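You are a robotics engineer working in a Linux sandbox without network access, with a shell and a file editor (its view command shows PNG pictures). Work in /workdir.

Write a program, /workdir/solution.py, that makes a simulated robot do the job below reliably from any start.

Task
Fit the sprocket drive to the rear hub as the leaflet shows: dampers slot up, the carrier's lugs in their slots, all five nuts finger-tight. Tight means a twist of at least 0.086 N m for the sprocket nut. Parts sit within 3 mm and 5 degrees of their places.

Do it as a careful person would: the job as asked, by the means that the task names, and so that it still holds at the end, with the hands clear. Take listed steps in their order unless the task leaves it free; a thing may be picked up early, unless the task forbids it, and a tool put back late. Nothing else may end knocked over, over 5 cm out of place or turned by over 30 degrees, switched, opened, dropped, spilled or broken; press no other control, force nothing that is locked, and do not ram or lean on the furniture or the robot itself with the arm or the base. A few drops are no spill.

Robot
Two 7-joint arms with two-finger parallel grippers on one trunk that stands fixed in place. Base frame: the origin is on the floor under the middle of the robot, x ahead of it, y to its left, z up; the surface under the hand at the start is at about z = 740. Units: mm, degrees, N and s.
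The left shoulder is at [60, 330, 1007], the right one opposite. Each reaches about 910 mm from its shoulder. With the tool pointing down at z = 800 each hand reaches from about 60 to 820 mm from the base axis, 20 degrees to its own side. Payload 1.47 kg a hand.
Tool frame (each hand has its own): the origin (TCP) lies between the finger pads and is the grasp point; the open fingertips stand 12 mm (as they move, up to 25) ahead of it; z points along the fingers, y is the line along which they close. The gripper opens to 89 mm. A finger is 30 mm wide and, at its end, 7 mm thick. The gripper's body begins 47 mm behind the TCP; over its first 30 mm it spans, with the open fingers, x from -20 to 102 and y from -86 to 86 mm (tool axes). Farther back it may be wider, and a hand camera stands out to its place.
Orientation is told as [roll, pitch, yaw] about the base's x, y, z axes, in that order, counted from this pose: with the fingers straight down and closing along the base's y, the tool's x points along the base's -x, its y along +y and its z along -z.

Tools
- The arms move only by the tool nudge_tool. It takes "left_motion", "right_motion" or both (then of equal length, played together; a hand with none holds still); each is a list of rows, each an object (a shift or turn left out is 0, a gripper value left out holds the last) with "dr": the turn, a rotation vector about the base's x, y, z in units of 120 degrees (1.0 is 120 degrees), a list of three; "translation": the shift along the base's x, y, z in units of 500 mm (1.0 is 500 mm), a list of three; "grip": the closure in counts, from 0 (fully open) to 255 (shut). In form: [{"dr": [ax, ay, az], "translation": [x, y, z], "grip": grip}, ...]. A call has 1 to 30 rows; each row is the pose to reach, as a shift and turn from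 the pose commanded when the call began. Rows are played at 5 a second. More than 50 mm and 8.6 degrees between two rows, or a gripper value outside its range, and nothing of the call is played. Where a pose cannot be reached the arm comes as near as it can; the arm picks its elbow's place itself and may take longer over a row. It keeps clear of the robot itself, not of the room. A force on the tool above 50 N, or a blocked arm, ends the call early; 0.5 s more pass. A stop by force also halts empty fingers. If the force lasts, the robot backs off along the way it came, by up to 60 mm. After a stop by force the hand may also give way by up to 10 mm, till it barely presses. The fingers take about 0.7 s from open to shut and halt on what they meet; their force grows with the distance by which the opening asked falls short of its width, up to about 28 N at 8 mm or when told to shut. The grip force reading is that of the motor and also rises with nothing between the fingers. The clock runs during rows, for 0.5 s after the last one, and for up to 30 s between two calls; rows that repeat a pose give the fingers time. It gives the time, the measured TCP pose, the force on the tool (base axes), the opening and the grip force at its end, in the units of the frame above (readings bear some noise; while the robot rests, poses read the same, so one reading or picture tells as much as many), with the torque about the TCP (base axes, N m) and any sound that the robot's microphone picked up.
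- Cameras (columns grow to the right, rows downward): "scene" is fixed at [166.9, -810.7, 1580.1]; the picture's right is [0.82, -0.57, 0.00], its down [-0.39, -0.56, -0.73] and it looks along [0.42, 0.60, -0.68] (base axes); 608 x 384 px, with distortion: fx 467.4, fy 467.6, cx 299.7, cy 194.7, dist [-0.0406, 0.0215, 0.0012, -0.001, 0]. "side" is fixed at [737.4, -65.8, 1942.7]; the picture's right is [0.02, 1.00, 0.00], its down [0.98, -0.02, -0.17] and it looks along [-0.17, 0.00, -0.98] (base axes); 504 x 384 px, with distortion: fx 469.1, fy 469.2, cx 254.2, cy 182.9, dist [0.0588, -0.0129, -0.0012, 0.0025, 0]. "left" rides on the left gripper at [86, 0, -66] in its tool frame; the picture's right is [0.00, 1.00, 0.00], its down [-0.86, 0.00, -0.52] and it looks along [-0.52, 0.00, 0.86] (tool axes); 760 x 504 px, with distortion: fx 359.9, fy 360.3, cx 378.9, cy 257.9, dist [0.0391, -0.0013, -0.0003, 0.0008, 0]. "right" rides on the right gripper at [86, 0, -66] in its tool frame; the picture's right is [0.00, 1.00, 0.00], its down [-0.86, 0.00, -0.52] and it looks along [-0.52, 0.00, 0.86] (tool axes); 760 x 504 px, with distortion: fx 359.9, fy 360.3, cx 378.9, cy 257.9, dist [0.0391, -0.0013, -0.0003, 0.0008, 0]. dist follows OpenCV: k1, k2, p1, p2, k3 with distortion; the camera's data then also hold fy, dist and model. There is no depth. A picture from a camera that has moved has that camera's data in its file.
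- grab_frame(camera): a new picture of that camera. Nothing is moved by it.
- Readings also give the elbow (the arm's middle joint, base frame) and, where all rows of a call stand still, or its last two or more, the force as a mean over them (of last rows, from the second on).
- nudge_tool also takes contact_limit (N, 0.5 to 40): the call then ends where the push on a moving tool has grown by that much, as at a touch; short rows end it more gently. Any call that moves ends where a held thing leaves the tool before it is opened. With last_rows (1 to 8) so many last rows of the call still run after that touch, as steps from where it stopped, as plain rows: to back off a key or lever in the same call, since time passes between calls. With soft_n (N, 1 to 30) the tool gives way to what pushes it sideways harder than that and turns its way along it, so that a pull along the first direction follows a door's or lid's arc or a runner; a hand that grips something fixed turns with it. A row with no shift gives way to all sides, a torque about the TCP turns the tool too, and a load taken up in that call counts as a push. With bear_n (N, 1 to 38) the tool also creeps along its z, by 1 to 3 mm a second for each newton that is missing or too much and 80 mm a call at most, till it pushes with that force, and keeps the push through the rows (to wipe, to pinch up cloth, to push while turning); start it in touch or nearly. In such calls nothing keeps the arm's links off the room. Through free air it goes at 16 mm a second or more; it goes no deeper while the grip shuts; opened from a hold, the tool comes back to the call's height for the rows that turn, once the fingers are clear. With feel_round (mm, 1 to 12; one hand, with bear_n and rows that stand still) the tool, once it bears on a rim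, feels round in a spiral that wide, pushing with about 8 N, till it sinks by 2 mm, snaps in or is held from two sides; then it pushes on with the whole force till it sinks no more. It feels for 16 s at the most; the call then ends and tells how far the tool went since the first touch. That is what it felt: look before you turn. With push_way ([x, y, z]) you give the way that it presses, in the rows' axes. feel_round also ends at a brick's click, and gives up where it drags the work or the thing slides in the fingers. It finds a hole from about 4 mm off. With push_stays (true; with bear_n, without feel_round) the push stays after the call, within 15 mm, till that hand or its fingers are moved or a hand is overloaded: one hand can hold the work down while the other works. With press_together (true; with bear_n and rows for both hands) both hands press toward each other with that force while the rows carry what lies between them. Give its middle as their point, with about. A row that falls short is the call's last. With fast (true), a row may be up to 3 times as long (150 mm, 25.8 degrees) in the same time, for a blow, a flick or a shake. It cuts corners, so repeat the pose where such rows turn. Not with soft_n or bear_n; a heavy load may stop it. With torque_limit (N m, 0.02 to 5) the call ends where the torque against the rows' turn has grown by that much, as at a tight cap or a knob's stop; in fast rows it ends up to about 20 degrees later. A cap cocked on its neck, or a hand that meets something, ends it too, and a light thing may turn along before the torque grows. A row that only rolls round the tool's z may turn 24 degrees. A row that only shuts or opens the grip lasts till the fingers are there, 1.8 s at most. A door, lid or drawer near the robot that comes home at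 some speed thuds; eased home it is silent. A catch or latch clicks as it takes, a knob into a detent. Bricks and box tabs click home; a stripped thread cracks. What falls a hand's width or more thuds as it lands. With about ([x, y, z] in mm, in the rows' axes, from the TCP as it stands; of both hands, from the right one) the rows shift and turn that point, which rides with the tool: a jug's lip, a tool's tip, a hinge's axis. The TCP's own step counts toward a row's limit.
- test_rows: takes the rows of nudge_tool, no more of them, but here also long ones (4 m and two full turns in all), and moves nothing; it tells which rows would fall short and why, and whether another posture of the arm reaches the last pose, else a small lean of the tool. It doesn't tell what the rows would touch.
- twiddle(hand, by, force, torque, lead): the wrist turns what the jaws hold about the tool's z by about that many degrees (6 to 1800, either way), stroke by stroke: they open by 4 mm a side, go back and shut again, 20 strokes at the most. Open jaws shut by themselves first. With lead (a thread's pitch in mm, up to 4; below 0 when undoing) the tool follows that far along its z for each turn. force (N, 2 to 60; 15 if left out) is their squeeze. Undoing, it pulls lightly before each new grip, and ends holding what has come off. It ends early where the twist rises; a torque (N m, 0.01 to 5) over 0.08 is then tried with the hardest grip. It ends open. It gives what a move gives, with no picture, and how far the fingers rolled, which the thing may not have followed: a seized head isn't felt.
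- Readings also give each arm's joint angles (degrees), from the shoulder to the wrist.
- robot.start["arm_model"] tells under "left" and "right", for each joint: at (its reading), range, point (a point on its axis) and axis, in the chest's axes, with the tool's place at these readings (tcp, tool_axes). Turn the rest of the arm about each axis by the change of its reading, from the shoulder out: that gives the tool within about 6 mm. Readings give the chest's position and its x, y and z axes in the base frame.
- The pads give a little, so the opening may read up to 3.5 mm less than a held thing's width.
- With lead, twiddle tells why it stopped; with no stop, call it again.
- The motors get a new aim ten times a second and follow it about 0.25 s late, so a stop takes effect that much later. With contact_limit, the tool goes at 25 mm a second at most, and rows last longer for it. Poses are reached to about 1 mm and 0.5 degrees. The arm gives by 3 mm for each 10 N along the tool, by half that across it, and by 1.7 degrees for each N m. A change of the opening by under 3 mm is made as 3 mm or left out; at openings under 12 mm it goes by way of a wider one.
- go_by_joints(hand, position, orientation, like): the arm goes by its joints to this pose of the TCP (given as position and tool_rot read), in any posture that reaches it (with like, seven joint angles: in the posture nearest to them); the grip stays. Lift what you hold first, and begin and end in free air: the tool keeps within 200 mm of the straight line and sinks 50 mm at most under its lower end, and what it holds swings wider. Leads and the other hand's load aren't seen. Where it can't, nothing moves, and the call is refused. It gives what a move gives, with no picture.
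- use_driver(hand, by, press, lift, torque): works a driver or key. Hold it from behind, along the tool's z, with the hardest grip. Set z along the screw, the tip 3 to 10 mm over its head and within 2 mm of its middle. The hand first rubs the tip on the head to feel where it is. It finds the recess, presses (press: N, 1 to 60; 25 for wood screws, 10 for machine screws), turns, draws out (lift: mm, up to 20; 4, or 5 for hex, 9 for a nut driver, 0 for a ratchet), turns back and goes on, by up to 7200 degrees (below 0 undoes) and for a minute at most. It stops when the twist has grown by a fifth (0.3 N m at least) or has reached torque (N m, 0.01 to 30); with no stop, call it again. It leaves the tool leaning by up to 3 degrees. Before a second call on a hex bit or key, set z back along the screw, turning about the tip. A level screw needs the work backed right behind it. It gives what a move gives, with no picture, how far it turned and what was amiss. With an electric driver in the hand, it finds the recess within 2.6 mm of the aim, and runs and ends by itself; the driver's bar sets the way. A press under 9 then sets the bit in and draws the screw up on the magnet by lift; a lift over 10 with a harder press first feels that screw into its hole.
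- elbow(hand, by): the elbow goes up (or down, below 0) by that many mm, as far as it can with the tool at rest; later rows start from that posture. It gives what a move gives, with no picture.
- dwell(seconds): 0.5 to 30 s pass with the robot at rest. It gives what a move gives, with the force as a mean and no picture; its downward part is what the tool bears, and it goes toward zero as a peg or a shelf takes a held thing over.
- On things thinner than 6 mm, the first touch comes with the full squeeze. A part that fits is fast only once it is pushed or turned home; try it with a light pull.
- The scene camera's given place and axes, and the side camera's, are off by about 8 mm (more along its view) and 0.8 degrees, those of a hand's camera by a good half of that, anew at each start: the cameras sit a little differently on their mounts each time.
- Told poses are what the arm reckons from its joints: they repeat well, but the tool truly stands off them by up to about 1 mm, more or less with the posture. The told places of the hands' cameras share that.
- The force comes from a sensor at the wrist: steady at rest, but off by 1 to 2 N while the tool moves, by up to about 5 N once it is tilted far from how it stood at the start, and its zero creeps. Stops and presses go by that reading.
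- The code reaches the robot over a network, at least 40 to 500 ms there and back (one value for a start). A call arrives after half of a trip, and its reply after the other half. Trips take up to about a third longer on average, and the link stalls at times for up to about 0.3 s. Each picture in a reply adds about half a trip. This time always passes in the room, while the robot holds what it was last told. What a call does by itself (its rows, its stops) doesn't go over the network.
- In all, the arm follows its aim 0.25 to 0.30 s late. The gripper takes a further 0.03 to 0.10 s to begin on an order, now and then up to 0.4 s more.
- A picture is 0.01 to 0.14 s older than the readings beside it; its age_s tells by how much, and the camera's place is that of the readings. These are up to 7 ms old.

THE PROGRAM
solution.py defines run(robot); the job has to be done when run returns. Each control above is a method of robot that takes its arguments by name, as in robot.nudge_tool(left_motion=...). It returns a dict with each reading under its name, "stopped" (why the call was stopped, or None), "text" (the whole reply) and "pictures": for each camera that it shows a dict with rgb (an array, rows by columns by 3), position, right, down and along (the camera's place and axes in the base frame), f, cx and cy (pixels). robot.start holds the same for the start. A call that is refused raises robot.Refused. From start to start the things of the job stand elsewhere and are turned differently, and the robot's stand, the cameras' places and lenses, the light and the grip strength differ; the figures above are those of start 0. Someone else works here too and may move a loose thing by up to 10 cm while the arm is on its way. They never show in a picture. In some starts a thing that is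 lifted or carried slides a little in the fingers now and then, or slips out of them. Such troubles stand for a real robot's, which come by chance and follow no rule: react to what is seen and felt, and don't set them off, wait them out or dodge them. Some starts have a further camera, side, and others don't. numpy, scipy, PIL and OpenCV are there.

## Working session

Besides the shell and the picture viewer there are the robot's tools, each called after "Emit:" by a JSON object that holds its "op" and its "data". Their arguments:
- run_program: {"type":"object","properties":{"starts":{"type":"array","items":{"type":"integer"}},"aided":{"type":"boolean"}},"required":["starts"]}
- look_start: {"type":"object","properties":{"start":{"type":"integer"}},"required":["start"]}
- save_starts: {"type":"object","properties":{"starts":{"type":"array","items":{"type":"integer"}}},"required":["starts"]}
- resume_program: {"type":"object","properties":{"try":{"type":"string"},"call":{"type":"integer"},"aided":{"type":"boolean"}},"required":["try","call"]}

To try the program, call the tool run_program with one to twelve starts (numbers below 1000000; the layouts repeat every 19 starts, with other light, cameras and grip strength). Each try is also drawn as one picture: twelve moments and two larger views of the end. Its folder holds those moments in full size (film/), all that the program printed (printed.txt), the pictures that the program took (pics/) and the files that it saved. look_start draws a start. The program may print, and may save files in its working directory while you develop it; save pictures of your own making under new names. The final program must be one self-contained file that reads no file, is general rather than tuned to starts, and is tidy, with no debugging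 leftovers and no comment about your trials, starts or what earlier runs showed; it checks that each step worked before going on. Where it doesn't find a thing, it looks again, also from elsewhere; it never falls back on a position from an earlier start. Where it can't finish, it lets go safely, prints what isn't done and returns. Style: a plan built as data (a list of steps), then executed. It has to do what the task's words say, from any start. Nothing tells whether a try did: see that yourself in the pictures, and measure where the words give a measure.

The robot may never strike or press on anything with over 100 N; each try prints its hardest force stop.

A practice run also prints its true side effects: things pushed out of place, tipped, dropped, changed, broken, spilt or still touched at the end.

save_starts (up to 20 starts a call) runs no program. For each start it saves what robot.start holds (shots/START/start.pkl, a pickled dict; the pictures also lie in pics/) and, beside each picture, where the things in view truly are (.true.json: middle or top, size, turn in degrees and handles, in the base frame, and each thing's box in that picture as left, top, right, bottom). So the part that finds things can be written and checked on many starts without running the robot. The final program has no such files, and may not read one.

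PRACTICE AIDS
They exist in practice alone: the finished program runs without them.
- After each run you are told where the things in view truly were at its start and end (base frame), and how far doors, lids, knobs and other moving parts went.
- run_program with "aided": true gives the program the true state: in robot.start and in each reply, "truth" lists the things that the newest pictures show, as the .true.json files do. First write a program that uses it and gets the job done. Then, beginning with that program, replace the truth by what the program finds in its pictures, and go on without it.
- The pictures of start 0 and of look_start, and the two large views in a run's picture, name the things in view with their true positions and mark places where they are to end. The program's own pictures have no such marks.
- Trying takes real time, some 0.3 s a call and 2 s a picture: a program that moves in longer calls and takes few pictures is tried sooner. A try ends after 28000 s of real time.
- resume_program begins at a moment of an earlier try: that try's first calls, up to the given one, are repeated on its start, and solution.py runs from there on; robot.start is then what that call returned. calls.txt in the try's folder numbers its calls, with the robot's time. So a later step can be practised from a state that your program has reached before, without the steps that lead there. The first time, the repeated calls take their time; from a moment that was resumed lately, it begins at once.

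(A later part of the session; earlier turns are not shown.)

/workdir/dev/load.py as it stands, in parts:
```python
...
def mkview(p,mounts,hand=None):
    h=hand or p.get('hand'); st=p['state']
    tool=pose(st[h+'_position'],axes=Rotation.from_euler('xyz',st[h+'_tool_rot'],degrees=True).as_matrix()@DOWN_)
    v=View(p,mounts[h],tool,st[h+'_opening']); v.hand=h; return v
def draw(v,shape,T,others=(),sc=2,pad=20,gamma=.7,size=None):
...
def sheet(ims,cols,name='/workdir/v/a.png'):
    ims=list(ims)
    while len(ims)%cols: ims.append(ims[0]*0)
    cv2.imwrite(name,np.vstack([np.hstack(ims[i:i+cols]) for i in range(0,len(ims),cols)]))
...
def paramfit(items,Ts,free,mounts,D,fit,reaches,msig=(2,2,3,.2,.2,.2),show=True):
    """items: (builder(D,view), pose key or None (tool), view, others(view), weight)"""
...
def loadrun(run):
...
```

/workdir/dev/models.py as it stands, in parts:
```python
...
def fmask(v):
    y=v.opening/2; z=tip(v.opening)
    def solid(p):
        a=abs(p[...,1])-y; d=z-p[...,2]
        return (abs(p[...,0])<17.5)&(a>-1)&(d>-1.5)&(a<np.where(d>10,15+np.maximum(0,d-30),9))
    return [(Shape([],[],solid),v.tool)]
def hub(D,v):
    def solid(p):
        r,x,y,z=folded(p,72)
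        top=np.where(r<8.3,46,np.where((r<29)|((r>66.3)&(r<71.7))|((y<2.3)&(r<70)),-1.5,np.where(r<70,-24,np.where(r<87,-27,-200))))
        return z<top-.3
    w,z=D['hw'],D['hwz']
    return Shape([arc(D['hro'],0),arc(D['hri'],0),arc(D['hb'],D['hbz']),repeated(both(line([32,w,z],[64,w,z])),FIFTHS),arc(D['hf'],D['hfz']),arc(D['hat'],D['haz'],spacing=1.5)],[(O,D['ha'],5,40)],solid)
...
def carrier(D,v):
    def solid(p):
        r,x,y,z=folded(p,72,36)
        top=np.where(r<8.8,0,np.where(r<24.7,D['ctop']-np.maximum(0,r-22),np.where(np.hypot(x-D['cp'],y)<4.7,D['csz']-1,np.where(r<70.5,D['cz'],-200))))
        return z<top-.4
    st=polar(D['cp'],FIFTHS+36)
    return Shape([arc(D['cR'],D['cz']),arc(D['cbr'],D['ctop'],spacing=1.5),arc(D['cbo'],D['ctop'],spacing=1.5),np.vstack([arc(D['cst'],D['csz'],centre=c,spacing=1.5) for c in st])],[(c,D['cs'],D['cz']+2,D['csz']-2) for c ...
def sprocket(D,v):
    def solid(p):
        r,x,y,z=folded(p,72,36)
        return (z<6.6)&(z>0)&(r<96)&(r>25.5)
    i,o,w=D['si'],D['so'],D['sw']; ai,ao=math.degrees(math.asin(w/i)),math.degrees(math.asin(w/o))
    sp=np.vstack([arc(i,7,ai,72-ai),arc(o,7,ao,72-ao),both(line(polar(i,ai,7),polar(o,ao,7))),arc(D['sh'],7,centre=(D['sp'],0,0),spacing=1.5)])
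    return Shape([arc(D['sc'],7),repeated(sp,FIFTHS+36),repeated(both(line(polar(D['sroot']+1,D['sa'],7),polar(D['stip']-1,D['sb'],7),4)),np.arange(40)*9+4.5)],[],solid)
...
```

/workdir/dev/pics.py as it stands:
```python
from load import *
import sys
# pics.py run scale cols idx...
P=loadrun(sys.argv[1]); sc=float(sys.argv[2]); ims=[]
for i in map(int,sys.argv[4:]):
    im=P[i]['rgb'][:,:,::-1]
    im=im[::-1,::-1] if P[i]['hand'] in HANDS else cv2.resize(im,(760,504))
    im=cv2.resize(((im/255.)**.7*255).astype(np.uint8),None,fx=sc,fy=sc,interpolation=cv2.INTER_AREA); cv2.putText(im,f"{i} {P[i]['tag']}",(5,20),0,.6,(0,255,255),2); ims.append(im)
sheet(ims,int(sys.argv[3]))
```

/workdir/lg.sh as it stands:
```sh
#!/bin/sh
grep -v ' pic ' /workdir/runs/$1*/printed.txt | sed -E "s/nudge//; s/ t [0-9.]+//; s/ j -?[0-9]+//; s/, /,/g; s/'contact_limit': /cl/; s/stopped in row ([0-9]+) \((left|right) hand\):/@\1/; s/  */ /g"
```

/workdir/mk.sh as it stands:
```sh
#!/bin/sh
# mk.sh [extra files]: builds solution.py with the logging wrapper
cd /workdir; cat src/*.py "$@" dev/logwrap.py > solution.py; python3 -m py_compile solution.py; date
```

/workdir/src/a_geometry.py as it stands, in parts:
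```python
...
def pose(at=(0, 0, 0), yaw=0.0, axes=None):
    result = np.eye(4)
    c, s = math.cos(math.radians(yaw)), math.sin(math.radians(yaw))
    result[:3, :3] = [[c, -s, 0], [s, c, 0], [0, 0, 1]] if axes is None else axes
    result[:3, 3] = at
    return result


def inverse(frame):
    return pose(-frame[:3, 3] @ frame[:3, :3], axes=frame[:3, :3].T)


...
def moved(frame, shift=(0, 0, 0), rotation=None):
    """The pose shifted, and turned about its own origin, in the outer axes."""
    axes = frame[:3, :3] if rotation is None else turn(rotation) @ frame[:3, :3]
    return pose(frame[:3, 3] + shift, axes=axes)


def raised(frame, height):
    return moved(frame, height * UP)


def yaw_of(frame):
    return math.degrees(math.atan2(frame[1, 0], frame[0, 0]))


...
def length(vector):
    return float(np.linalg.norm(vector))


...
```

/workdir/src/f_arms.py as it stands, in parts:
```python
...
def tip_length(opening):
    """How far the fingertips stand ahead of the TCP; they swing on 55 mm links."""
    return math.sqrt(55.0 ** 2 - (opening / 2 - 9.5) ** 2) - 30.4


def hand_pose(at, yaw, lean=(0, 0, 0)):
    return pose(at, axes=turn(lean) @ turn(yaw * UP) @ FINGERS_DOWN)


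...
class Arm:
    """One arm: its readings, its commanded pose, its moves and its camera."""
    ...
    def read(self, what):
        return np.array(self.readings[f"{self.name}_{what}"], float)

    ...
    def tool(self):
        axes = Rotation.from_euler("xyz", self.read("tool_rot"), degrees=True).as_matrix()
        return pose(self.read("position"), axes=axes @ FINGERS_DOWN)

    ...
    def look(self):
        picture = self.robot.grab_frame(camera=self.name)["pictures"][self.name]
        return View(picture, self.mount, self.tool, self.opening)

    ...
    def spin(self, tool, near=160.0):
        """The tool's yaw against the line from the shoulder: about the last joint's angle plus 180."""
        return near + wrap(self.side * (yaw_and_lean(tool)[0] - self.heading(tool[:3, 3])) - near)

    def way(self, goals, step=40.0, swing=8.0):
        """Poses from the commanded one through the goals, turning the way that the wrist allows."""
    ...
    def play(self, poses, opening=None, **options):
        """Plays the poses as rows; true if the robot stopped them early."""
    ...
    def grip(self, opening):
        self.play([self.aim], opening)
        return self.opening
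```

```bash
cd /workdir; ./lg.sh 008 | awk '/defl/{printf "%s\n",$0;next}{printf "\n%s",$0}' | grep -v '^$'
```

```text
 #1 l [451.0,-45.5,887.8] [-0.1,0.2,91.3] F [0.4,0.3,0.0] M [-0.05,0.06,0.0] o 19.6 0.0  defl [ 0.02 1.24 -0.3 ] [-0.2 -0.1 0.2]
 #2 l [451.4,-45.5,886.6] [-0.1,0.2,91.2] F [0.1,0.8,2.2] M [-0.06,0.09,0.0] o 19.6 0.1  defl [0.42 1.24 1. ] [-0.2 -0.1 0.1]
 #3 l [451.4,-45.5,886.6] [-0.1,0.3,91.2] F [-0.6,3.0,5.9] M [-0.06,0.1,-0.05] o 19.6 0.1  defl [0.48 1.14 3.5 ] [-0.28 -0.17 0.1 ]
 #4 l [451.6,-45.6,886.4] [-0.1,0.4,91.2] F [-2.8,3.9,10.5] M [-0.03,0.2,-0.03] o 19.9 0.8  defl [0.88 0.5 5.8 ] [-0.36 -0.25 0.2 ]
 #5 l [451.9,-45.7,886.3] [0.2,0.3,91.2] F [-2.6,3.6,13.2] M [-0.01,0.15,-0.01] o 19.9 1.3  defl [ 1.82 -0.32 8.2 ] [-0.3 -0.23 0.26]
 #6 l [451.7,-45.9,886.1] [0.1,0.3,91.1] F [-0.6,2.6,15.1] M [0.01,0.1,-0.01] o 19.6 0.2  defl [ 2.22 -1.18 10.5 ] [-0.38 -0.51 0.18]
 #7 l [451.9,-45.7,884.8] [0.1,0.4,91.1] F [-2.3,3.1,18.5] M [0.06,0.17,0.04] o 20.3 1.4  defl [ 2.62 -1.44 11.7 ] [-0.6 -0.59 0.2 ]
 #8 l [451.1,-45.6,880.1] [0.4,0.2,91.0] F [-1.0,1.7,15.3] M [0.06,0.16,0.02] o 20.3 0.5  defl [ 2.36 -1.9 9.5 ] [-0.63 -0.5 0.02]
 #9 l [451.2,-45.7,880.1] [0.5,0.1,91.0] F [-1.0,1.3,17.8] M [0.01,0.06,0.01] o 18.4 1.0  defl [ 2.74 -2.28 12. ] [-0.75 -0.6 -0.02]
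 #10 l [451.6,-45.8,879.1] [0.4,0.2,91.0] F [0.0,0.3,19.4] M [0.08,0.05,0.04] o 18.1 0.9  defl [ 3.42 -2.58 13.5 ] [-0.97 -0.7 -0.04]
 #11 l [451.8,-46.0,878.8] [0.4,-0.2,91.0] F [-1.7,2.1,23.1] M [-0.13,0.14,0.01] o 18.4 2.0  defl [ 3.7 -2.78 15.7 ] [-0.83 -0.68 -0.12]
 #12 l [451.9,-45.9,878.8] [0.3,0.0,91.1] F [-1.8,2.2,26.6] M [0.03,0.18,-0.15] o 18.4 1.2  defl [ 4.22 -3.04 18.2 ] [-0.86 -0.94 -0.04]
 #13 l [452.3,-45.9,878.5] [0.5,-0.1,91.1] F [-2.2,3.6,30.4] M [0.05,0.18,0.0] o 18.8 3.0  defl [ 5.06 -3.42 20.4 ] [-0.93 -0.98 0.26]
 #14 l [452.3,-45.9,878.5] [0.5,-0.1,91.2] F [-2.1,3.3,31.8] M [0.07,0.19,0.01] o 18.8 3.0  defl [ 5.58 -4.08 22.2 ] [-1.13 -1.22 0.36]
 #15 l [452.5,-45.9,878.4] [0.7,-0.1,91.2] F [-1.1,2.5,32.4] M [-0.08,0.07,-0.01] o 19.2 3.3  defl [ 6.28 -4.68 23.2 ] [-1.37 -1.28 0.34]
 #16 l [452.4,-45.8,878.4] [0.6,-0.1,91.2] F [-0.6,1.6,33.7] M [-0.03,0.09,0.0] o 18.8 3.0  defl [ 6.48 -5.02 24. ] [-1.31 -1.4 0.36]
 #17 l [451.5,-44.6,925.6] [0.7,-0.2,91.1] F [-0.2,-0.1,0.1] M [0.01,-0.03,0.01] o 17.7 0.0 @3 the held thing left the tool; the commanded pose is now the measured one
 #18 l [451.5,-44.6,925.6] [0.8,-0.3,91.1] F [0.0,0.2,0.0] M [-0.04,0.0,0.01] o 88.3 0.1 
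 TRUTH rubber damper [423.0,38.0,844.0] 126.0 0 [833.0,855.0]
 TRUTH rubber damper [405.0,-15.0,844.0] -163.0 0 [833.0,855.0]
 TRUTH rubber damper [450.0,-48.0,844.0] -90.0 0 [833.0,855.0]
 TRUTH rubber damper [496.0,-15.0,844.0] -18.0 0 [833.0,855.0]
 TRUTH rubber damper [479.0,38.0,844.0] 54.0 0 [833.0,855.0]
 #20 l [450.1,0.6,949.7] [0.2,0.1,99.8] F [0.3,0.3,0.0] M [-0.04,0.05,0.0] o 88.3 0.0 
 #22 l [450.1,0.5,949.7] [0.1,0.0,-160.0] F [0.2,0.3,0.0] M [-0.04,0.04,0.01] o 88.7 0.0 
 #24 l [450.4,0.5,949.7] [0.1,0.1,35.4] F [0.4,0.5,0.1] M [-0.05,0.06,0.0] o 88.7 0.0 
 #25 l [450.1,0.1,949.5] [0.1,0.1,20.0] F [0.2,0.4,-0.1] M [-0.05,0.04,0.01] o 88.7 0.0 
carrier
 #27 l [467.5,279.5,829.1] [0.1,0.0,79.0] F [0.2,0.5,0.2] M [-0.08,0.04,0.01] o 66.9 0.0 
 TRUTH sprocket carrier [469.0,278.0,760.0] 79.0 0 [740.0,781.0]
 #29 l [467.7,279.6,788.6] [0.1,0.0,79.0] F [0.2,0.4,0.3] M [-0.05,0.03,0.03] o 66.3 0.0 
 #30 l [467.7,279.5,788.8] [0.0,0.0,79.0] F [-1.2,0.4,0.1] M [-0.07,-0.09,0.0] o 50.0 28.3 
 #31 l [467.7,279.1,829.2] [0.1,0.0,79.0] F [0.2,0.4,-5.3] M [-0.05,0.04,0.01] o 50.0 27.7 
 #32 l [450.2,0.7,941.9] [-0.1,0.1,126.0] F [0.4,0.2,-5.0] M [-0.03,0.04,0.01] o 50.0 28.5 
 #34 l {cl15} [450.3,1.5,904.6] [-0.1,0.0,126.0] F [0.4,0.2,-5.3] M [-0.02,0.07,0.01] o 50.0 27.8  defl [ 0.23 0.65 -0.27] [ 0.06 -0.08 -0.1 ]
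 #35 l [450.3,1.2,901.9] [-0.1,0.0,126.0] F [0.2,0.2,-5.3] M [-0.01,0.08,0.02] o 50.0 27.3  defl [ 0.23 0.35 -0.47] [ 0.06 -0.08 -0.1 ]
 #36 l [450.2,1.4,899.8] [-0.1,0.0,126.0] F [0.0,0.1,-5.3] M [-0.03,0.05,0.01] o 50.0 27.4  defl [ 0.17 0.55 -0.07] [ 0.04 -0.1 -0.12]
 #37 l [450.2,1.2,897.0] [-0.1,0.1,126.0] F [0.3,-0.5,-5.2] M [-0.04,0.06,0.0] o 50.0 27.3  defl [ 0.25 0.37 -0.37] [-0.02 -0.12 -0.12]
 #38 l [450.4,1.1,894.6] [0.0,0.1,126.0] F [0.7,-0.5,-4.8] M [-0.08,0.05,0.04] o 50.0 27.8  defl [ 0.47 0.41 -0.27] [-0.04 -0.02 -0.1 ]
 #39 l [449.6,0.9,891.5] [-0.1,0.1,126.0] F [0.8,-0.2,-5.0] M [-0.01,0.02,0.0] o 50.0 28.0  defl [-0.39 0.35 -0.87] [ 0.14 -0.06 -0.16]
 #40 l [450.3,0.8,889.3] [-0.1,0.0,126.0] F [-0.4,1.1,-5.6] M [-0.05,0.06,0.01] o 50.0 27.6  defl [ 0.23 0.33 -0.57] [ 0.2 0.1 -0.14]
 #41 l [450.3,0.7,887.9] [0.0,0.0,126.0] F [-0.6,0.8,-3.3] M [-0.07,0.17,-0.01] o 50.0 28.5  defl [0.39 0.05 0.53] [ 0.2 0.2 -0.14]
 #42 l [450.3,0.7,887.9] [0.0,0.1,126.0] F [-1.4,1.8,1.3] M [0.14,-0.08,0.09] o 50.0 27.3  defl [ 0.59 -0.07 3.03] [ 0.22 -0.06 -0.1 ]
 #43 l [450.3,0.7,887.8] [0.0,0.3,126.0] F [-2.1,1.8,6.3] M [0.09,0.02,-0.02] o 50.0 27.7  defl [ 0.95 -0.39 5.43] [-0.26 0.12 -0.26]
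 #44 l [450.3,0.7,887.8] [0.0,0.3,126.0] F [-3.1,2.9,9.2] M [0.09,0.07,0.1] o 50.0 27.9  defl [ 1.45 -0.71 7.93] [-0.48 0.22 -0.2 ]
 #45 l [450.2,0.5,887.6] [-0.4,0.3,126.4] F [-2.1,3.8,13.0] M [-0.02,0.18,-0.07] o 50.0 28.2  defl [ 2.05 -1.45 10.23] [-0.47 -0.1 0.02]
 #46 l [450.2,0.5,887.5] [-0.5,0.5,126.4] F [-3.1,3.1,15.8] M [-0.02,0.19,-0.05] o 50.0 27.9  defl [ 2.55 -2.17 12.63] [-0.57 -0.52 0.18]
 #47 l [450.4,0.5,886.3] [-0.5,0.4,126.1] F [-0.8,2.4,16.5] M [-0.04,0.15,0.06] o 50.0 28.2  defl [ 3.45 -2.75 13.38] [-0.49 -0.7 0. ]
 #48 l [450.5,0.5,885.9] [-0.1,0.5,126.0] F [-0.6,2.0,18.3] M [-0.04,0.11,-0.01] o 50.0 28.1  defl [ 3.79 -3.19 14.58] [-0.77 -0.59 -0.2 ]
 #49 l [450.4,0.5,885.8] [0.0,0.4,126.1] F [-1.9,1.4,19.0] M [-0.01,0.18,0.02] o 50.0 27.8  defl [ 3.89 -3.55 15.18] [-0.7 -0.53 -0.06]
 TRUTH sprocket carrier [450.0,0.0,859.0] 126.0 0 [839.0,880.0]
 #51 l [450.4,1.3,885.8] [0.2,0.3,126.0] F [1.8,-0.5,-3.4] M [0.05,-0.07,0.02] o 50.0 27.8 stops so far: 1,the hardest at 50 N | @3 the force on the tool passed its limit at 50 N (the readings are from after the stop); the commanded pose is now the measured one
 #52 l [450.4,1.2,885.9] [0.1,0.3,126.0] F [0.3,0.3,0.1] M [-0.04,0.05,0.02] o 62.3 0.1 stops so far: 1,the hardest at 50 N
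 #53 l [449.8,0.8,969.4] [0.1,0.1,126.0] F [0.2,0.4,0.0] M [-0.04,0.05,0.01] o 62.3 0.0 stops so far: 1,the hardest at 50 N
 TRUTH sprocket carrier [450.0,0.0,860.0] 126.0 0 [839.0,880.0]
 #55 l [449.4,0.4,969.2] [-0.1,0.1,126.0] F [0.3,0.2,-0.1] M [-0.03,0.05,0.01] o 88.3 0.2 stops so far: 1,the hardest at 50 N
 #56 l [450.3,-0.5,970.5] [-0.1,0.1,100.1] F [0.3,0.5,0.1] M [-0.08,0.03,0.01] o 88.3 0.0 stops so far: 1,the hardest at 50 N
 #58 l [450.0,-0.4,970.7] [-0.2,0.0,-160.2] F [0.3,0.3,-0.1] M [-0.05,0.04,0.02] o 88.3 0.0 stops so far: 1,the hardest at 50 N
 #60 l [330.0,500.2,1049.9] [0.2,-0.1,120.0] F [0.1,0.6,0.1] M [-0.07,0.02,0.01] o 88.3 0.1 stops so far: 1,the hardest at 50 N
 #61 r [449.6,-0.4,969.8] [0.2,0.0,-100.3] F [0.2,-0.2,-0.1] M [0.02,0.01,-0.01] o 88.7 0.1 stops so far: 1,the hardest at 50 N
 #63 r [449.6,-0.4,970.2] [0.2,0.0,159.9] F [0.3,-0.1,-0.2] M [0.02,0.04,-0.01] o 88.7 0.0 stops so far: 1,the hardest at 50 N
 #65 r [487.9,-213.3,949.9] [-0.2,0.2,-100.0] F [0.3,-0.4,-0.3] M [0.05,0.04,-0.01] o 88.7 0.0 stops so far: 1,the hardest at 50 N
 TRUTH rear sprocket [488.0,-213.0,761.0] -86.0 0 [758.0,765.0]
 #67 r [488.3,-213.3,950.2] [-0.2,0.1,159.8] F [-0.2,-0.2,-0.4] M [0.03,-0.04,-0.01] o 88.7 0.1 stops so far: 1,the hardest at 50 N
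 TRUTH rear sprocket [488.0,-213.0,761.0] -86.0 0 [758.0,765.0]
real 82
 
```

```bash
cd /workdir
cat dev/t4.py; cd dev; python3 -c "
import pickle
m=pickle.load(open('m4.pkl','rb'))
print(type(m), len(m))
for x in m: print(x if not isinstance(x,dict) else {k:(round(float(v),2) if not hasattr(v,'shape') or v.shape==() else v.round(2)) for k,v in x.items()})
"
```

```text
from models import *
P=pickle.load(open('../runs/003_start4/mypics.pkl','rb')); M=newmounts(); V=[mkview(p,M) for p in P]
P0=pickle.load(open('../runs/002_start0/mypics.pkl','rb')); M0=newmounts(); W=[mkview(p,M0,'right' if i<14 else 'left') for i,p in enumerate(P0)]
ms=[M['left'],M['right'],M0['left'],M0['right']]
fi=[(fingers,None,v,None,1) for v in [V[i] for i in(0,1,6,7,13,15,17,19,21,29)]+[W[i] for i in (6,11,12,15,18,19)]]
for v in (V[0],V[6],W[6],W[15]): coarse_mount(v)
paramfit(fi,{},{},ms,D,[],[6,4,4])
Ts=dict(hr=pose([450,0,858],91),hl=pose([450,.7,858],91),c=pose([469,278,740],79),h0=pose([600,-150,858],90),c0=pose([625,77,740],-126),d0=pose([447,242,740],113),s0=pose([608,-431,758],-90),n0=pose([417,-267,740],62),s=pose([488,-213,758],-86))
free={k:[3,3,3 if k[0]=='h' else .03,0,0,3] for k in Ts}
it=fi+[(hub,'hr',v,fmask,.3) for v in V[:6]]+[(hub,'hl',v,fmask,.3) for v in V[6:12]]+[(hub,'h0',v,fmask,.3) for v in W[5:10]]+[(carrier,'c',V[i],fmask,1) for i in (29,30,13)]+[(carrier,'c0',v,fmask,1) for v in W[14:17]]+[(damper,'d0',v,fmask,1) for v in W[17:22]]+[(sprocket,'s0',W[i],fmask,.3) for i in (10,11,5,8)]+[(nut,'n0',v,fmask,1) for v in W[12:14]]+[(sprocket,'s',V[i],lambda v:fmask(v)+[(hub(D,v),Ts['hr'])],.3) for i in (0,1,2)]
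paramfit(it,Ts,free,ms,D,[],[8,6,5,4],show=False)
fit=[k for k in D if k not in('fi','hfl','dw0','dw1','dwz','sroot','stip') and k[0]!='k']
paramfit(it,Ts,free,ms,D,fit,[5,4,4,3,3,2,2,2])
sheet([draw(V[17],fingers(D,V[17]),V[17].tool,size=500,gamma=.5),draw(V[30],carrier(D,0),Ts['c'],fmask(V[30]),size=500),draw(V[7],hub(D,0),Ts['hl'],size=500)],3)
pickle.dump((D,M,M0,Ts),open('m4.pkl','wb'))
<class 'tuple'> 4
{'fw': 15.29, 'fw2': 14.03, 'ft': 7.58, 'ft2': 12.92, 'fs': 12.66, 'fz': -1.48, 'fi': 0.0, 'hro': 71.72, 'hri': 66.1, 'hb': 28.97, 'hbz': -0.28, 'hw': 2.32, 'hwz': -1.24, 'hf': 87.89, 'hfz': -26.13, 'ha': 8.3, 'hat': 5.51, 'haz': 48.09, 'hfl': -21.97, 'dx0': 30.46, 'dy0': 17.58, 'ds': 5.89, 'dR': 62.91, 'dA': 32.81, 'dh': 20.36, 'dw0': 38.03, 'dw1': 58.03, 'dwz': 4.03, 'dg': 0.32, 'cR': 70.79, 'cz': 23.32, 'cb': 24.89, 'cbt': 22.53, 'ctop': 41.25, 'cbr': 17.85, 'cbo': 8.78, 'cp': 54.94, 'cs': 4.88, 'cst': 3.92, 'csz': 40.67, 'sc': 25.44, 'si': 61.89, 'so': 85.59, 'sw': 16.79, 'sp': 54.83, 'sh': 5.11, 'sroot': 96.03, 'stip': 104.03, 'sa': 2.89, 'sb': 1.04, 'nf': 10.89, 'nfz': 0.73, 'nh': 9.91, 'nz': 10.16, 'ni': 5.4, 'kr': 14.03, 'ki': 8.81, 'kz': 16.02}
{'left': array([[ -0.  ,  -0.86,  -0.52,  87.35],
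       [  1.  ,  -0.  ,  -0.  ,   1.72],
       [  0.  ,  -0.52,   0.86, -59.6 ],
       [  0.  ,   0.  ,   0.  ,   1.  ]]), 'right': array([[-0.000e+00, -8.600e-01, -5.200e-01,  8.455e+01],
       [ 1.000e+00, -1.000e-02,  1.000e-02, -1.100e+00],
       [-1.000e-02, -5.200e-01,  8.600e-01, -6.432e+01],
       [ 0.000e+00,  0.000e+00,  0.000e+00,  1.000e+00]])}
{'left': array([[ 0.000e+00, -8.600e-01, -5.200e-01,  9.428e+01],
       [ 1.000e+00,  1.000e-02, -1.000e-02,  1.100e+00],
       [ 1.000e-02, -5.200e-01,  8.600e-01, -7.063e+01],
       [ 0.000e+00,  0.000e+00,  0.000e+00,  1.000e+00]]), 'right': array([[ -0.  ,  -0.86,  -0.51,  83.36],
       [  1.  ,  -0.  ,   0.  ,  -0.14],
       [ -0.  ,  -0.51,   0.86, -61.93],
       [  0.  ,   0.  ,   0.  ,   1.  ]])}
{'hr': array([[-2.0000e-02, -1.0000e+00,  0.0000e+00,  4.4978e+02],
       [ 1.0000e+00, -2.0000e-02, -0.0000e+00,  2.1000e-01],
       [ 0.0000e+00,  0.0000e+00,  1.0000e+00,  8.5439e+02],
       [ 0.0000e+00,  0.0000e+00,  0.0000e+00,  1.0000e+00]]), 'hl': array([[-2.0000e-02, -1.0000e+00,  0.0000e+00,  4.5007e+02],
       [ 1.0000e+00, -2.0000e-02,  0.0000e+00,  8.5000e-01],
       [ 0.0000e+00,  0.0000e+00,  1.0000e+00,  8.5440e+02],
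       [ 0.0000e+00,  0.0000e+00,  0.0000e+00,  1.0000e+00]]), 'c': array([[ 1.9000e-01, -9.8000e-01,  0.0000e+00,  4.6799e+02],
       [ 9.8000e-01,  1.9000e-01,  0.0000e+00,  2.7885e+02],
       [-0.0000e+00,  0.0000e+00,  1.0000e+00,  7.3964e+02],
       [ 0.0000e+00,  0.0000e+00,  0.0000e+00,  1.0000e+00]]), 'h0': array([[-1.0000e-02, -1.0000e+00,  0.0000e+00,  5.9988e+02],
       [ 1.0000e+00, -1.0000e-02, -0.0000e+00, -1.4965e+02],
       [ 0.0000e+00,  0.0000e+00,  1.0000e+00,  8.5513e+02],
       [ 0.0000e+00,  0.0000e+00,  0.0000e+00,  1.0000e+00]]), 'c0': array([[-5.9000e-01,  8.1000e-01,  0.0000e+00,  6.2458e+02],
       [-8.1000e-01, -5.9000e-01, -0.0000e+00,  7.6290e+01],
       [ 0.0000e+00, -0.0000e+00,  1.0000e+00,  7.3972e+02],
       [ 0.0000e+00,  0.0000e+00,  0.0000e+00,  1.0000e+00]]), 'd0': array([[-3.9000e-01, -9.2000e-01,  0.0000e+00,  4.4603e+02],
       [ 9.2000e-01, -3.9000e-01,  0.0000e+00,  2.4186e+02],
       [-0.0000e+00,  0.0000e+00,  1.0000e+00,  7.3983e+02],
       [ 0.0000e+00,  0.0000e+00,  0.0000e+00,  1.0000e+00]]), 's0': array([[-1.0000e-02,  1.0000e+00, -0.0000e+00,  6.0806e+02],
       [-1.0000e+00, -1.0000e-02,  0.0000e+00, -4.3060e+02],
       [ 0.0000e+00,  0.0000e+00,  1.0000e+00,  7.5768e+02],
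       [ 0.0000e+00,  0.0000e+00,  0.0000e+00,  1.0000e+00]]), 'n0': array([[ 4.8000e-01, -8.8000e-01, -0.0000e+00,  4.1699e+02],
       [ 8.8000e-01,  4.8000e-01,  0.0000e+00, -2.6652e+02],
       [-0.0000e+00, -0.0000e+00,  1.0000e+00,  7.3996e+02],
       [ 0.0000e+00,  0.0000e+00,  0.0000e+00,  1.0000e+00]]), 's': array([[ 8.0000e-02,  1.0000e+00, -0.0000e+00,  4.8823e+02],
       [-1.0000e+00,  8.0000e-02,  0.0000e+00, -2.1211e+02],
       [ 0.0000e+00,  0.0000e+00,  1.0000e+00,  7.5793e+02],
       [ 0.0000e+00,  0.0000e+00,  0.0000e+00,  1.0000e+00]])}
```

```bash
cd /workdir/dev; cat > t5.py <<'EOF'
from models import *
D,M,M0,Ts=pickle.load(open('m4.pkl','rb'))
P=loadrun('008'); V=[mkview(p,M) for p in P]
print([(i,p['tag'],p['hand']) for i,p in enumerate(P)])
ms=[M['left'],M['right']]
for i in (1,2,3):
    T=dict(h=Ts['hl'].copy())
    paramfit([(hub,'h',V[i],fmask,1)],T,dict(h=[3,3,3,0,0,3]),ms,D,[],[5,4,3,2,2],msig=(0,)*6,show=False); print(T['h'][:3,3].round(2),yaw_of(T['h']))
for i in (8,9,10,11):
    T2=dict(h=pose([450,0,839],126))
    paramfit([(carrier,'h',V[i],fmask,1)],T2,dict(h=[3,3,3,0,0,3]),ms,D,[],[5,4,3,2,2],msig=(0,)*6,show=False); print(T2['h'][:3,3].round(2),yaw_of(T2['h']))
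for i in (12,13):
    T3=dict(h=Ts['s'].copy())
    paramfit([(sprocket,'h',V[i],fmask,1)],T3,dict(h=[3,3,3,0,0,3]),ms,D,[],[5,4,3,2,2],msig=(0,)*6,show=False); print(T3['h'][:3,3].round(2),yaw_of(T3['h']))
sheet([draw(V[3],hub(D,0),T['h'],fmask(V[3]),size=750),draw(V[11],carrier(D,0),T2['h'],fmask(V[11]),size=750)],2)
EOF
python3 t5.py
```

```text
[(0, 'c19', 'left'), (1, 'c21', 'left'), (2, 'c23', 'left'), (3, 'c26', 'left'), (4, 'c28', 'left'), (5, 'c33', 'left'), (6, 'c50', 'left'), (7, 'c54', 'left'), (8, 'c57', 'left'), (9, 'c59', 'left'), (10, 'c62', 'right'), (11, 'c64', 'right'), (12, 'c66', 'right'), (13, 'c68', 'right')]
[450.25   0.85 854.47] 91.3086241436159
[450.16   0.69 854.64] 91.229222142621
[450.24   0.78 854.55] 91.24413884537329
[450.6    0.38 839.07] 125.93890973173845
[450.73   1.17 838.97] 126.04809364131486
[450.31   0.8  839.04] 125.99599810452862
[449.38   0.49 837.61] 125.96702306381407
[ 488.29 -212.29  757.99] -85.64168199989577
[ 488.5  -213.    757.85] -85.67428915714775
```

View /workdir/v/a.png

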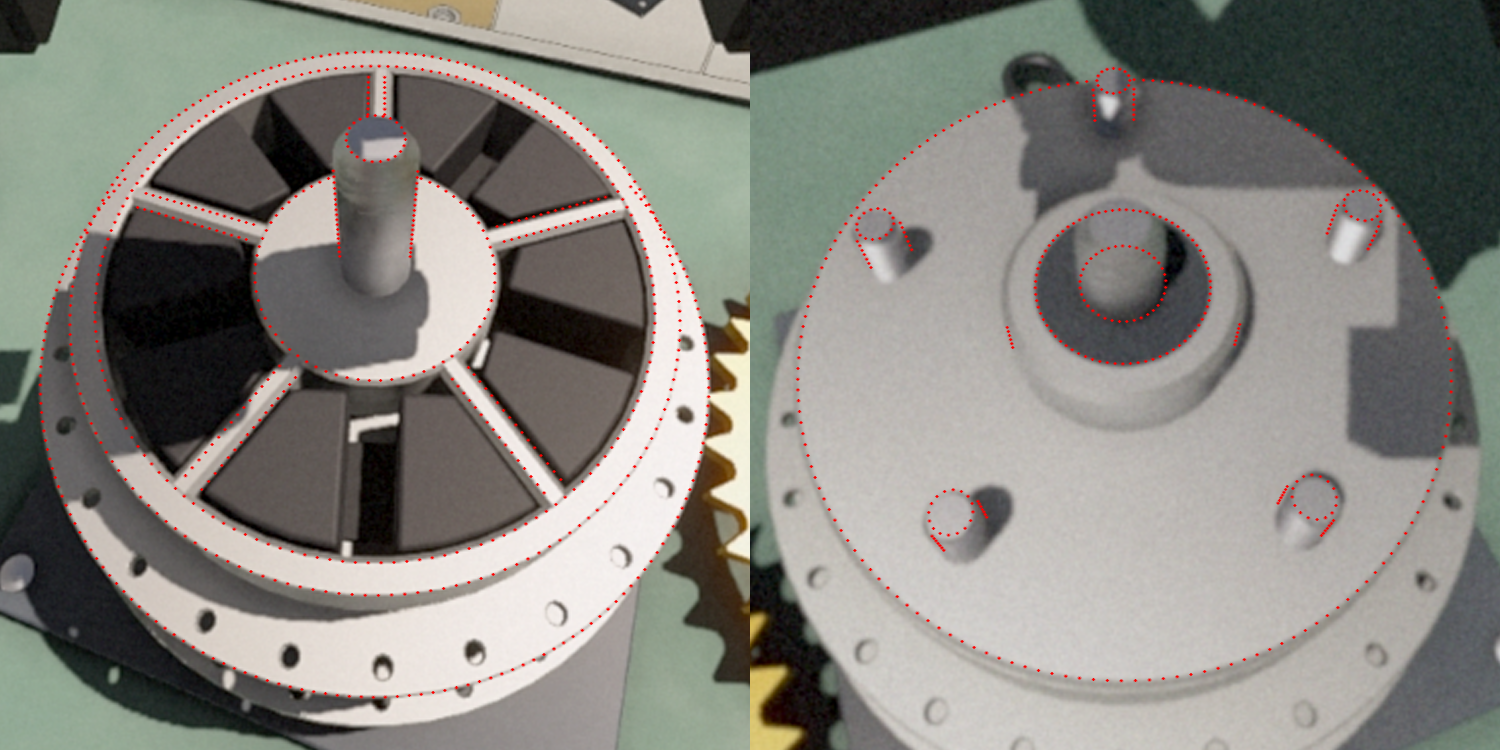

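```bash
cd /workdir; tail -3 runs/008*/calls.txt; cat > dev/ex.py <<'EOF'
def go(a,*g,step=40,opening=None,**k):
    w=a.way(g,step); return a.play(w+([w[-1]]*2 if not k else []),opening,**k)
def best(a,part,place,grasps):
    return min(grasps,key=lambda g:max(abs(a.spin(part@g)-150),abs(a.spin(place@g)-150)))
def at(T,z): T=T.copy(); T[2,3]=z; return T
def truth(a,n):
    out=[]
    for t in a.robot.grab_frame(camera=a.name)['truth']:
        if any(k in t['name'] for k in n.split()): print('   TRUTH',t['name'],t['centre'],t['yaw'],t['tilt'],t['foot_top_z']); out.append(t)
    return out
def press(a,force,step=2.5,n=30):
    f0,m0=a.read('force'),a.read('moment'); c=0
    for _ in range(n):
        f,m=a.read('force')-f0,a.read('moment')-m0
        c=c+1 if f[2]>force-2 else 0
        if c>1: break
        a.play([moved(a.aim,[.2*f[0],.2*f[1],-min(step,.6*(force-f[2]))],2*m)])
EOF
cat > dev/e5.py <<'EOF'
def run(robot):
    R=dict(robot.start); L=Arm(robot,'left',R); A=Arm(robot,'right',R)
    C=pose([450.1,.5,839],126.0); part=pose([488.4,-212.6,758],-85.65)
    opts=[(C@pose([0,0,23.5],72*j),pose(yaw=72*k)@hand_pose([93.7,0,-4+tip_length(21)],s)) for j in range(5) for k in range(5) for s in (90,-90)]
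    def cost(o):
        p,g=o; return max(abs(A.spin(part@g)-150),abs(A.spin(p@g)-150))+length((p@g)[:2,3]-A.shoulder[:2])+length((part@g)[:2,3]-A.shoulder[:2])
    place,g=min(opts,key=cost); print((part@g)[:3,3],(place@g)[:3,3],yaw_of(place))
    go(A,at(part@g,950),raised(part@g,30),opening=30); A.look()
    go(A,part@g,step=10); A.grip(0); go(A,raised(part@g,40),step=10); truth(A,'rear')
    go(A,at(part@g,1000),at(place@g,1000),raised(place@g,55)); truth(A,'rear')
EOF
./mk.sh dev/ex.py dev/e5.py
```

```text
152 252.3 s grab_frame
153 256.0 s nudge_tool
154 256.1 s grab_frame
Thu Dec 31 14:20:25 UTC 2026
```

```bash
cd /workdir; head -3 runs/008*/calls.txt; wc -l runs/008*/calls.txt
```

```text
1 4.0 s nudge_tool
2 8.9 s nudge_tool
3 11.1 s nudge_tool
154 runs/008_start4/calls.txt
```

Emit:
{"op": "resume_program", "data": {"try": "008_start4", "call": 153, "aided": true}}

```text
start 4: the program ran to its end; ended at 270 s after 8 calls; force stops 2, the hardest at 68 N; side effects: hub sprocket is still touched; picture: runs/009_start4/film.png
truly, at the start (base frame, mm): rubber damper middle [330.0, 311.0, 751.0], turned -97.0 degrees; rubber damper middle [602.0, 445.0, 751.0], turned -159.0 degrees; rubber damper middle [319.0, 138.0, 751.0], turned -37.0 degrees; rubber damper middle [418.0, 429.0, 751.0], turned 135.0 degrees; rubber damper middle [405.0, 556.0, 751.0], turned 135.0 degrees; sprocket carrier middle [469.0, 278.0, 760.0], turned 79.0 degrees; rear sprocket middle [488.0, -213.0, 761.0], turned -86.0 degrees; axle collar middle [278.0, 23.0, 748.0], turned -149.0 degrees; sprocket nut middle [464.0, -374.0, 746.0], turned -154.0 degrees; sprocket nut middle [318.0, -153.0, 746.0], turned 7.0 degrees; sprocket nut middle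 [332.0, -349.0, 746.0], turned 78.0 degrees; sprocket nut middle [297.0, -413.0, 746.0], turned 131.0 degrees; sprocket nut middle [358.0, -404.0, 746.0], turned -90.0 degrees
truly, at the end (base frame, mm): rubber damper middle [423.0, 38.0, 844.0], turned 126.0 degrees; rubber damper middle [405.0, -15.0, 844.0], turned -163.0 degrees; rubber damper middle [450.0, -48.0, 844.0], turned -90.0 degrees; rubber damper middle [495.0, -15.0, 844.0], turned -17.0 degrees; rubber damper middle [478.0, 38.0, 844.0], turned 54.0 degrees; sprocket carrier middle [450.0, 0.0, 860.0], turned 126.0 degrees; rear sprocket middle [362.0, -25.0, 892.0], turned -71.0 degrees; axle collar middle [278.0, 23.0, 748.0], turned -149.0 degrees; sprocket nut middle [464.0, -374.0, 746.0], turned -154.0 degrees; sprocket nut middle [318.0, -153.0, 746.0], turned 7.0 degrees; sprocket nut middle [330.0, -355.0, 746.0], turned 79.0 degrees; sprocket nut middle [297.0, -413.0, 746.0], turned 131.0 degrees; sprocket nut middle [358.0, -404.0, 746.0], turned -90.0 degrees; sprocket rest middle [356.0, -270.0, 749.0], turned -101.0 degrees; leaflet middle [745.0, 14.0, 873.0], turned -88.0 degrees
```

```bash
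cd /workdir; ./lg.sh 009; tail -3 runs/009*/calls.txt; cd dev; cat > t5.py <<'EOF'
from models import *
D,M,M0,Ts=pickle.load(open('m4.pkl','rb'))
P=loadrun('009'); V=[mkview(p,M) for p in P]
ms=[M['left'],M['right']]
part=pose([488.4,-212.6,758],-85.65)
held=inverse(raised(V[0].tool,-30))@part
T=dict(s=V[2].tool@held,c=pose([450.1,.5,839],126))
paramfit([(sprocket,'s',V[2],fmask,1)],T,dict(s=[2,2,3,2,2,2],c=[0]*6),ms,D,[],[10,8,6,5,4,3,2,2],msig=(0,)*6); print(T['s'].round(3),(V[2].tool@held).round(3))
sheet([draw(V[2],sprocket(D,0),T['s'],fmask(V[2]),size=750),draw(V[2],carrier(D,0),T['c'],fmask(V[2]),size=750,pad=150)],2)
EOF
python3 t5.py
```

```text
[ 401.73891002 -248.23068177 778.59090834] [360.98600442 -28.45489237 883.09090834] -90.00000000000001
 #1 r [401.4,-248.4,808.8] [0.2,-0.2,-67.5] F [0.4,-0.3,-0.1] M [0.04,0.05,-0.01] o 30.0 0.1 stops so far: 1,the hardest at 50 N
 #3 r [401.3,-248.7,778.0] [0.2,-0.2,-67.5] F [-0.2,-0.3,0.0] M [0.04,-0.03,0.0] o 30.0 0.1 stops so far: 1,the hardest at 50 N
 #4 r [401.4,-248.7,778.2] [0.2,-0.2,-67.5] F [0.7,-0.2,0.1] M [0.03,-0.1,0.0] o 21.3 28.3 stops so far: 1,the hardest at 50 N
 #5 r [401.4,-248.5,817.9] [-0.1,-0.3,-67.5] F [0.2,-0.1,-4.4] M [-0.13,0.37,-0.01] o 21.3 28.4 stops so far: 1,the hardest at 50 N
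 TRUTH rear sprocket [487.0,-213.0,798.0] -86.0 2 [789.0,807.0]
 #7 r [359.4,-17.0,974.6] [0.9,0.5,-71.6] F [-5.4,-4.4,-0.1] M [-0.64,0.86,-0.07] o 7.2 27.8 stops so far: 2,the hardest at 68 N | @15 the force on the tool passed its limit at 68 N (the readings are from after the stop); the commanded pose is now the measured one
 TRUTH rear sprocket [362.0,-25.0,892.0] -71.0 90 [753.0,1031.0]
real 12
 
159 266.0 s grab_frame
160 269.6 s nudge_tool
161 269.6 s grab_frame
s [447.42  13.58 956.41] -89.61 tilt 2.29
c [450.1   0.5 839. ] 126.0 tilt 0.0
mount [ 1.72 -3.77  4.62 -0.08 -0.12  0.1 ]
mount [-1.1   1.06  2.02  0.05  0.32  0.32]
res [0.9]
{}
[[  0.007   1.      0.013 447.417]
 [ -0.999   0.007  -0.038  13.584]
 [ -0.038  -0.013   0.999 956.407]
 [  0.      0.      0.      1.   ]] [[  0.004   1.     -0.008 448.894]
 [ -1.      0.004  -0.015  12.798]
 [ -0.015   0.008   1.    954.95 ]
 [  0.      0.      0.      1.   ]]
```

View /workdir/v/a.png

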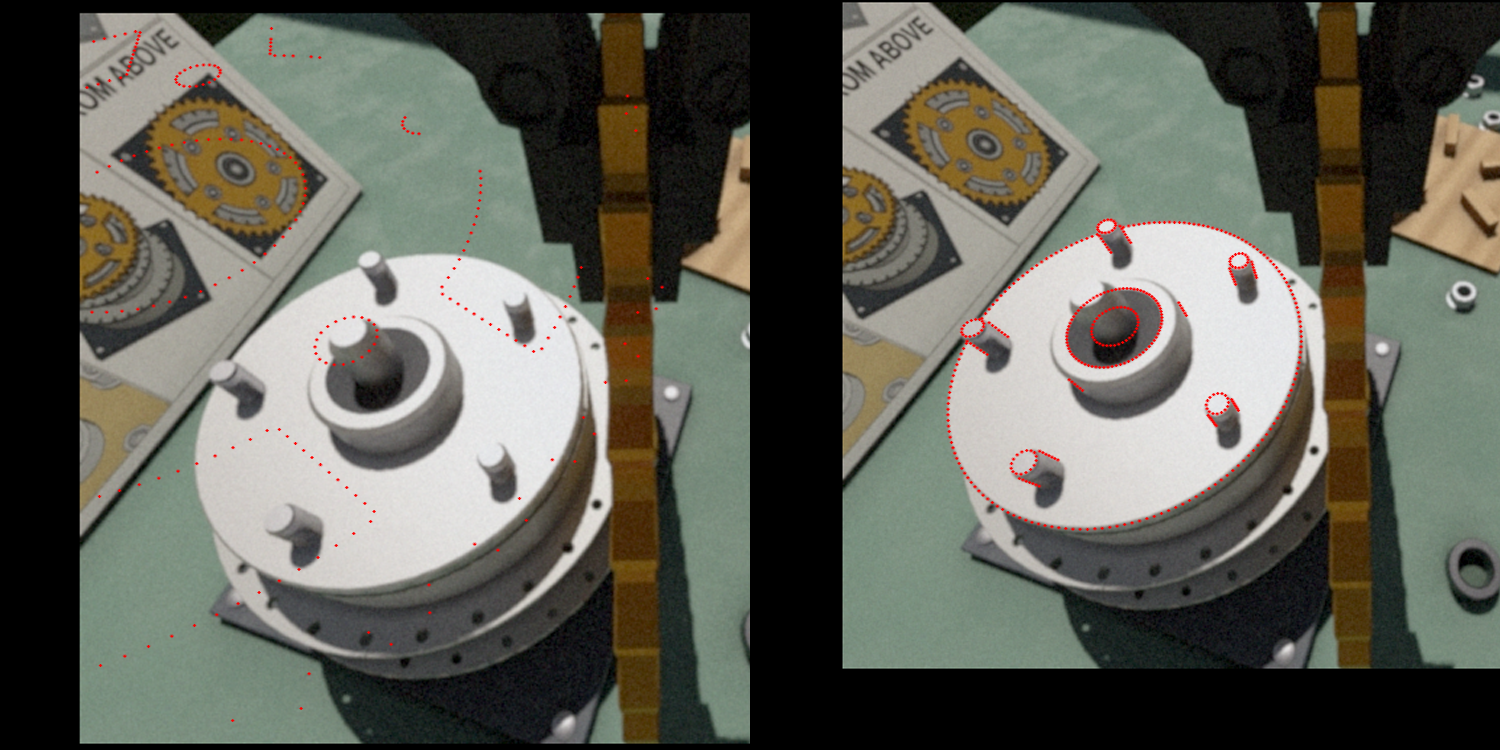

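View /workdir/runs/009_start4/film.png

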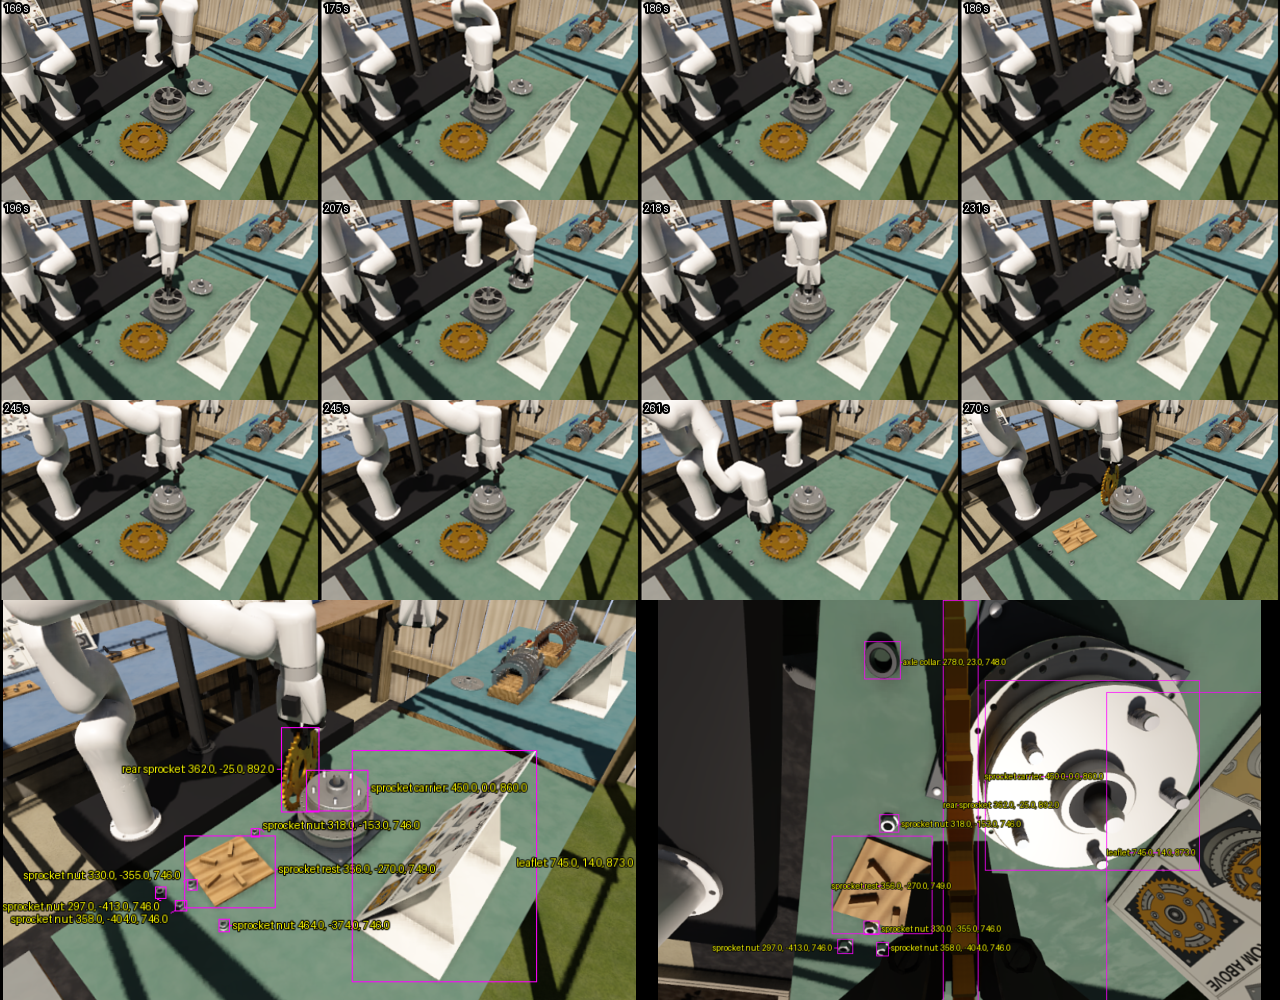

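```bash
cd /workdir/dev; ls ../runs/009*/film; python3 pics.py 009 1 2 0 1
```

```text
00_166s.png
01_175s.png
02_186s.png
03_186s.png
04_196s.png
05_207s.png
06_218s.png
07_231s.png
08_245s.png
09_245s.png
10_261s.png
11_270s.png
```

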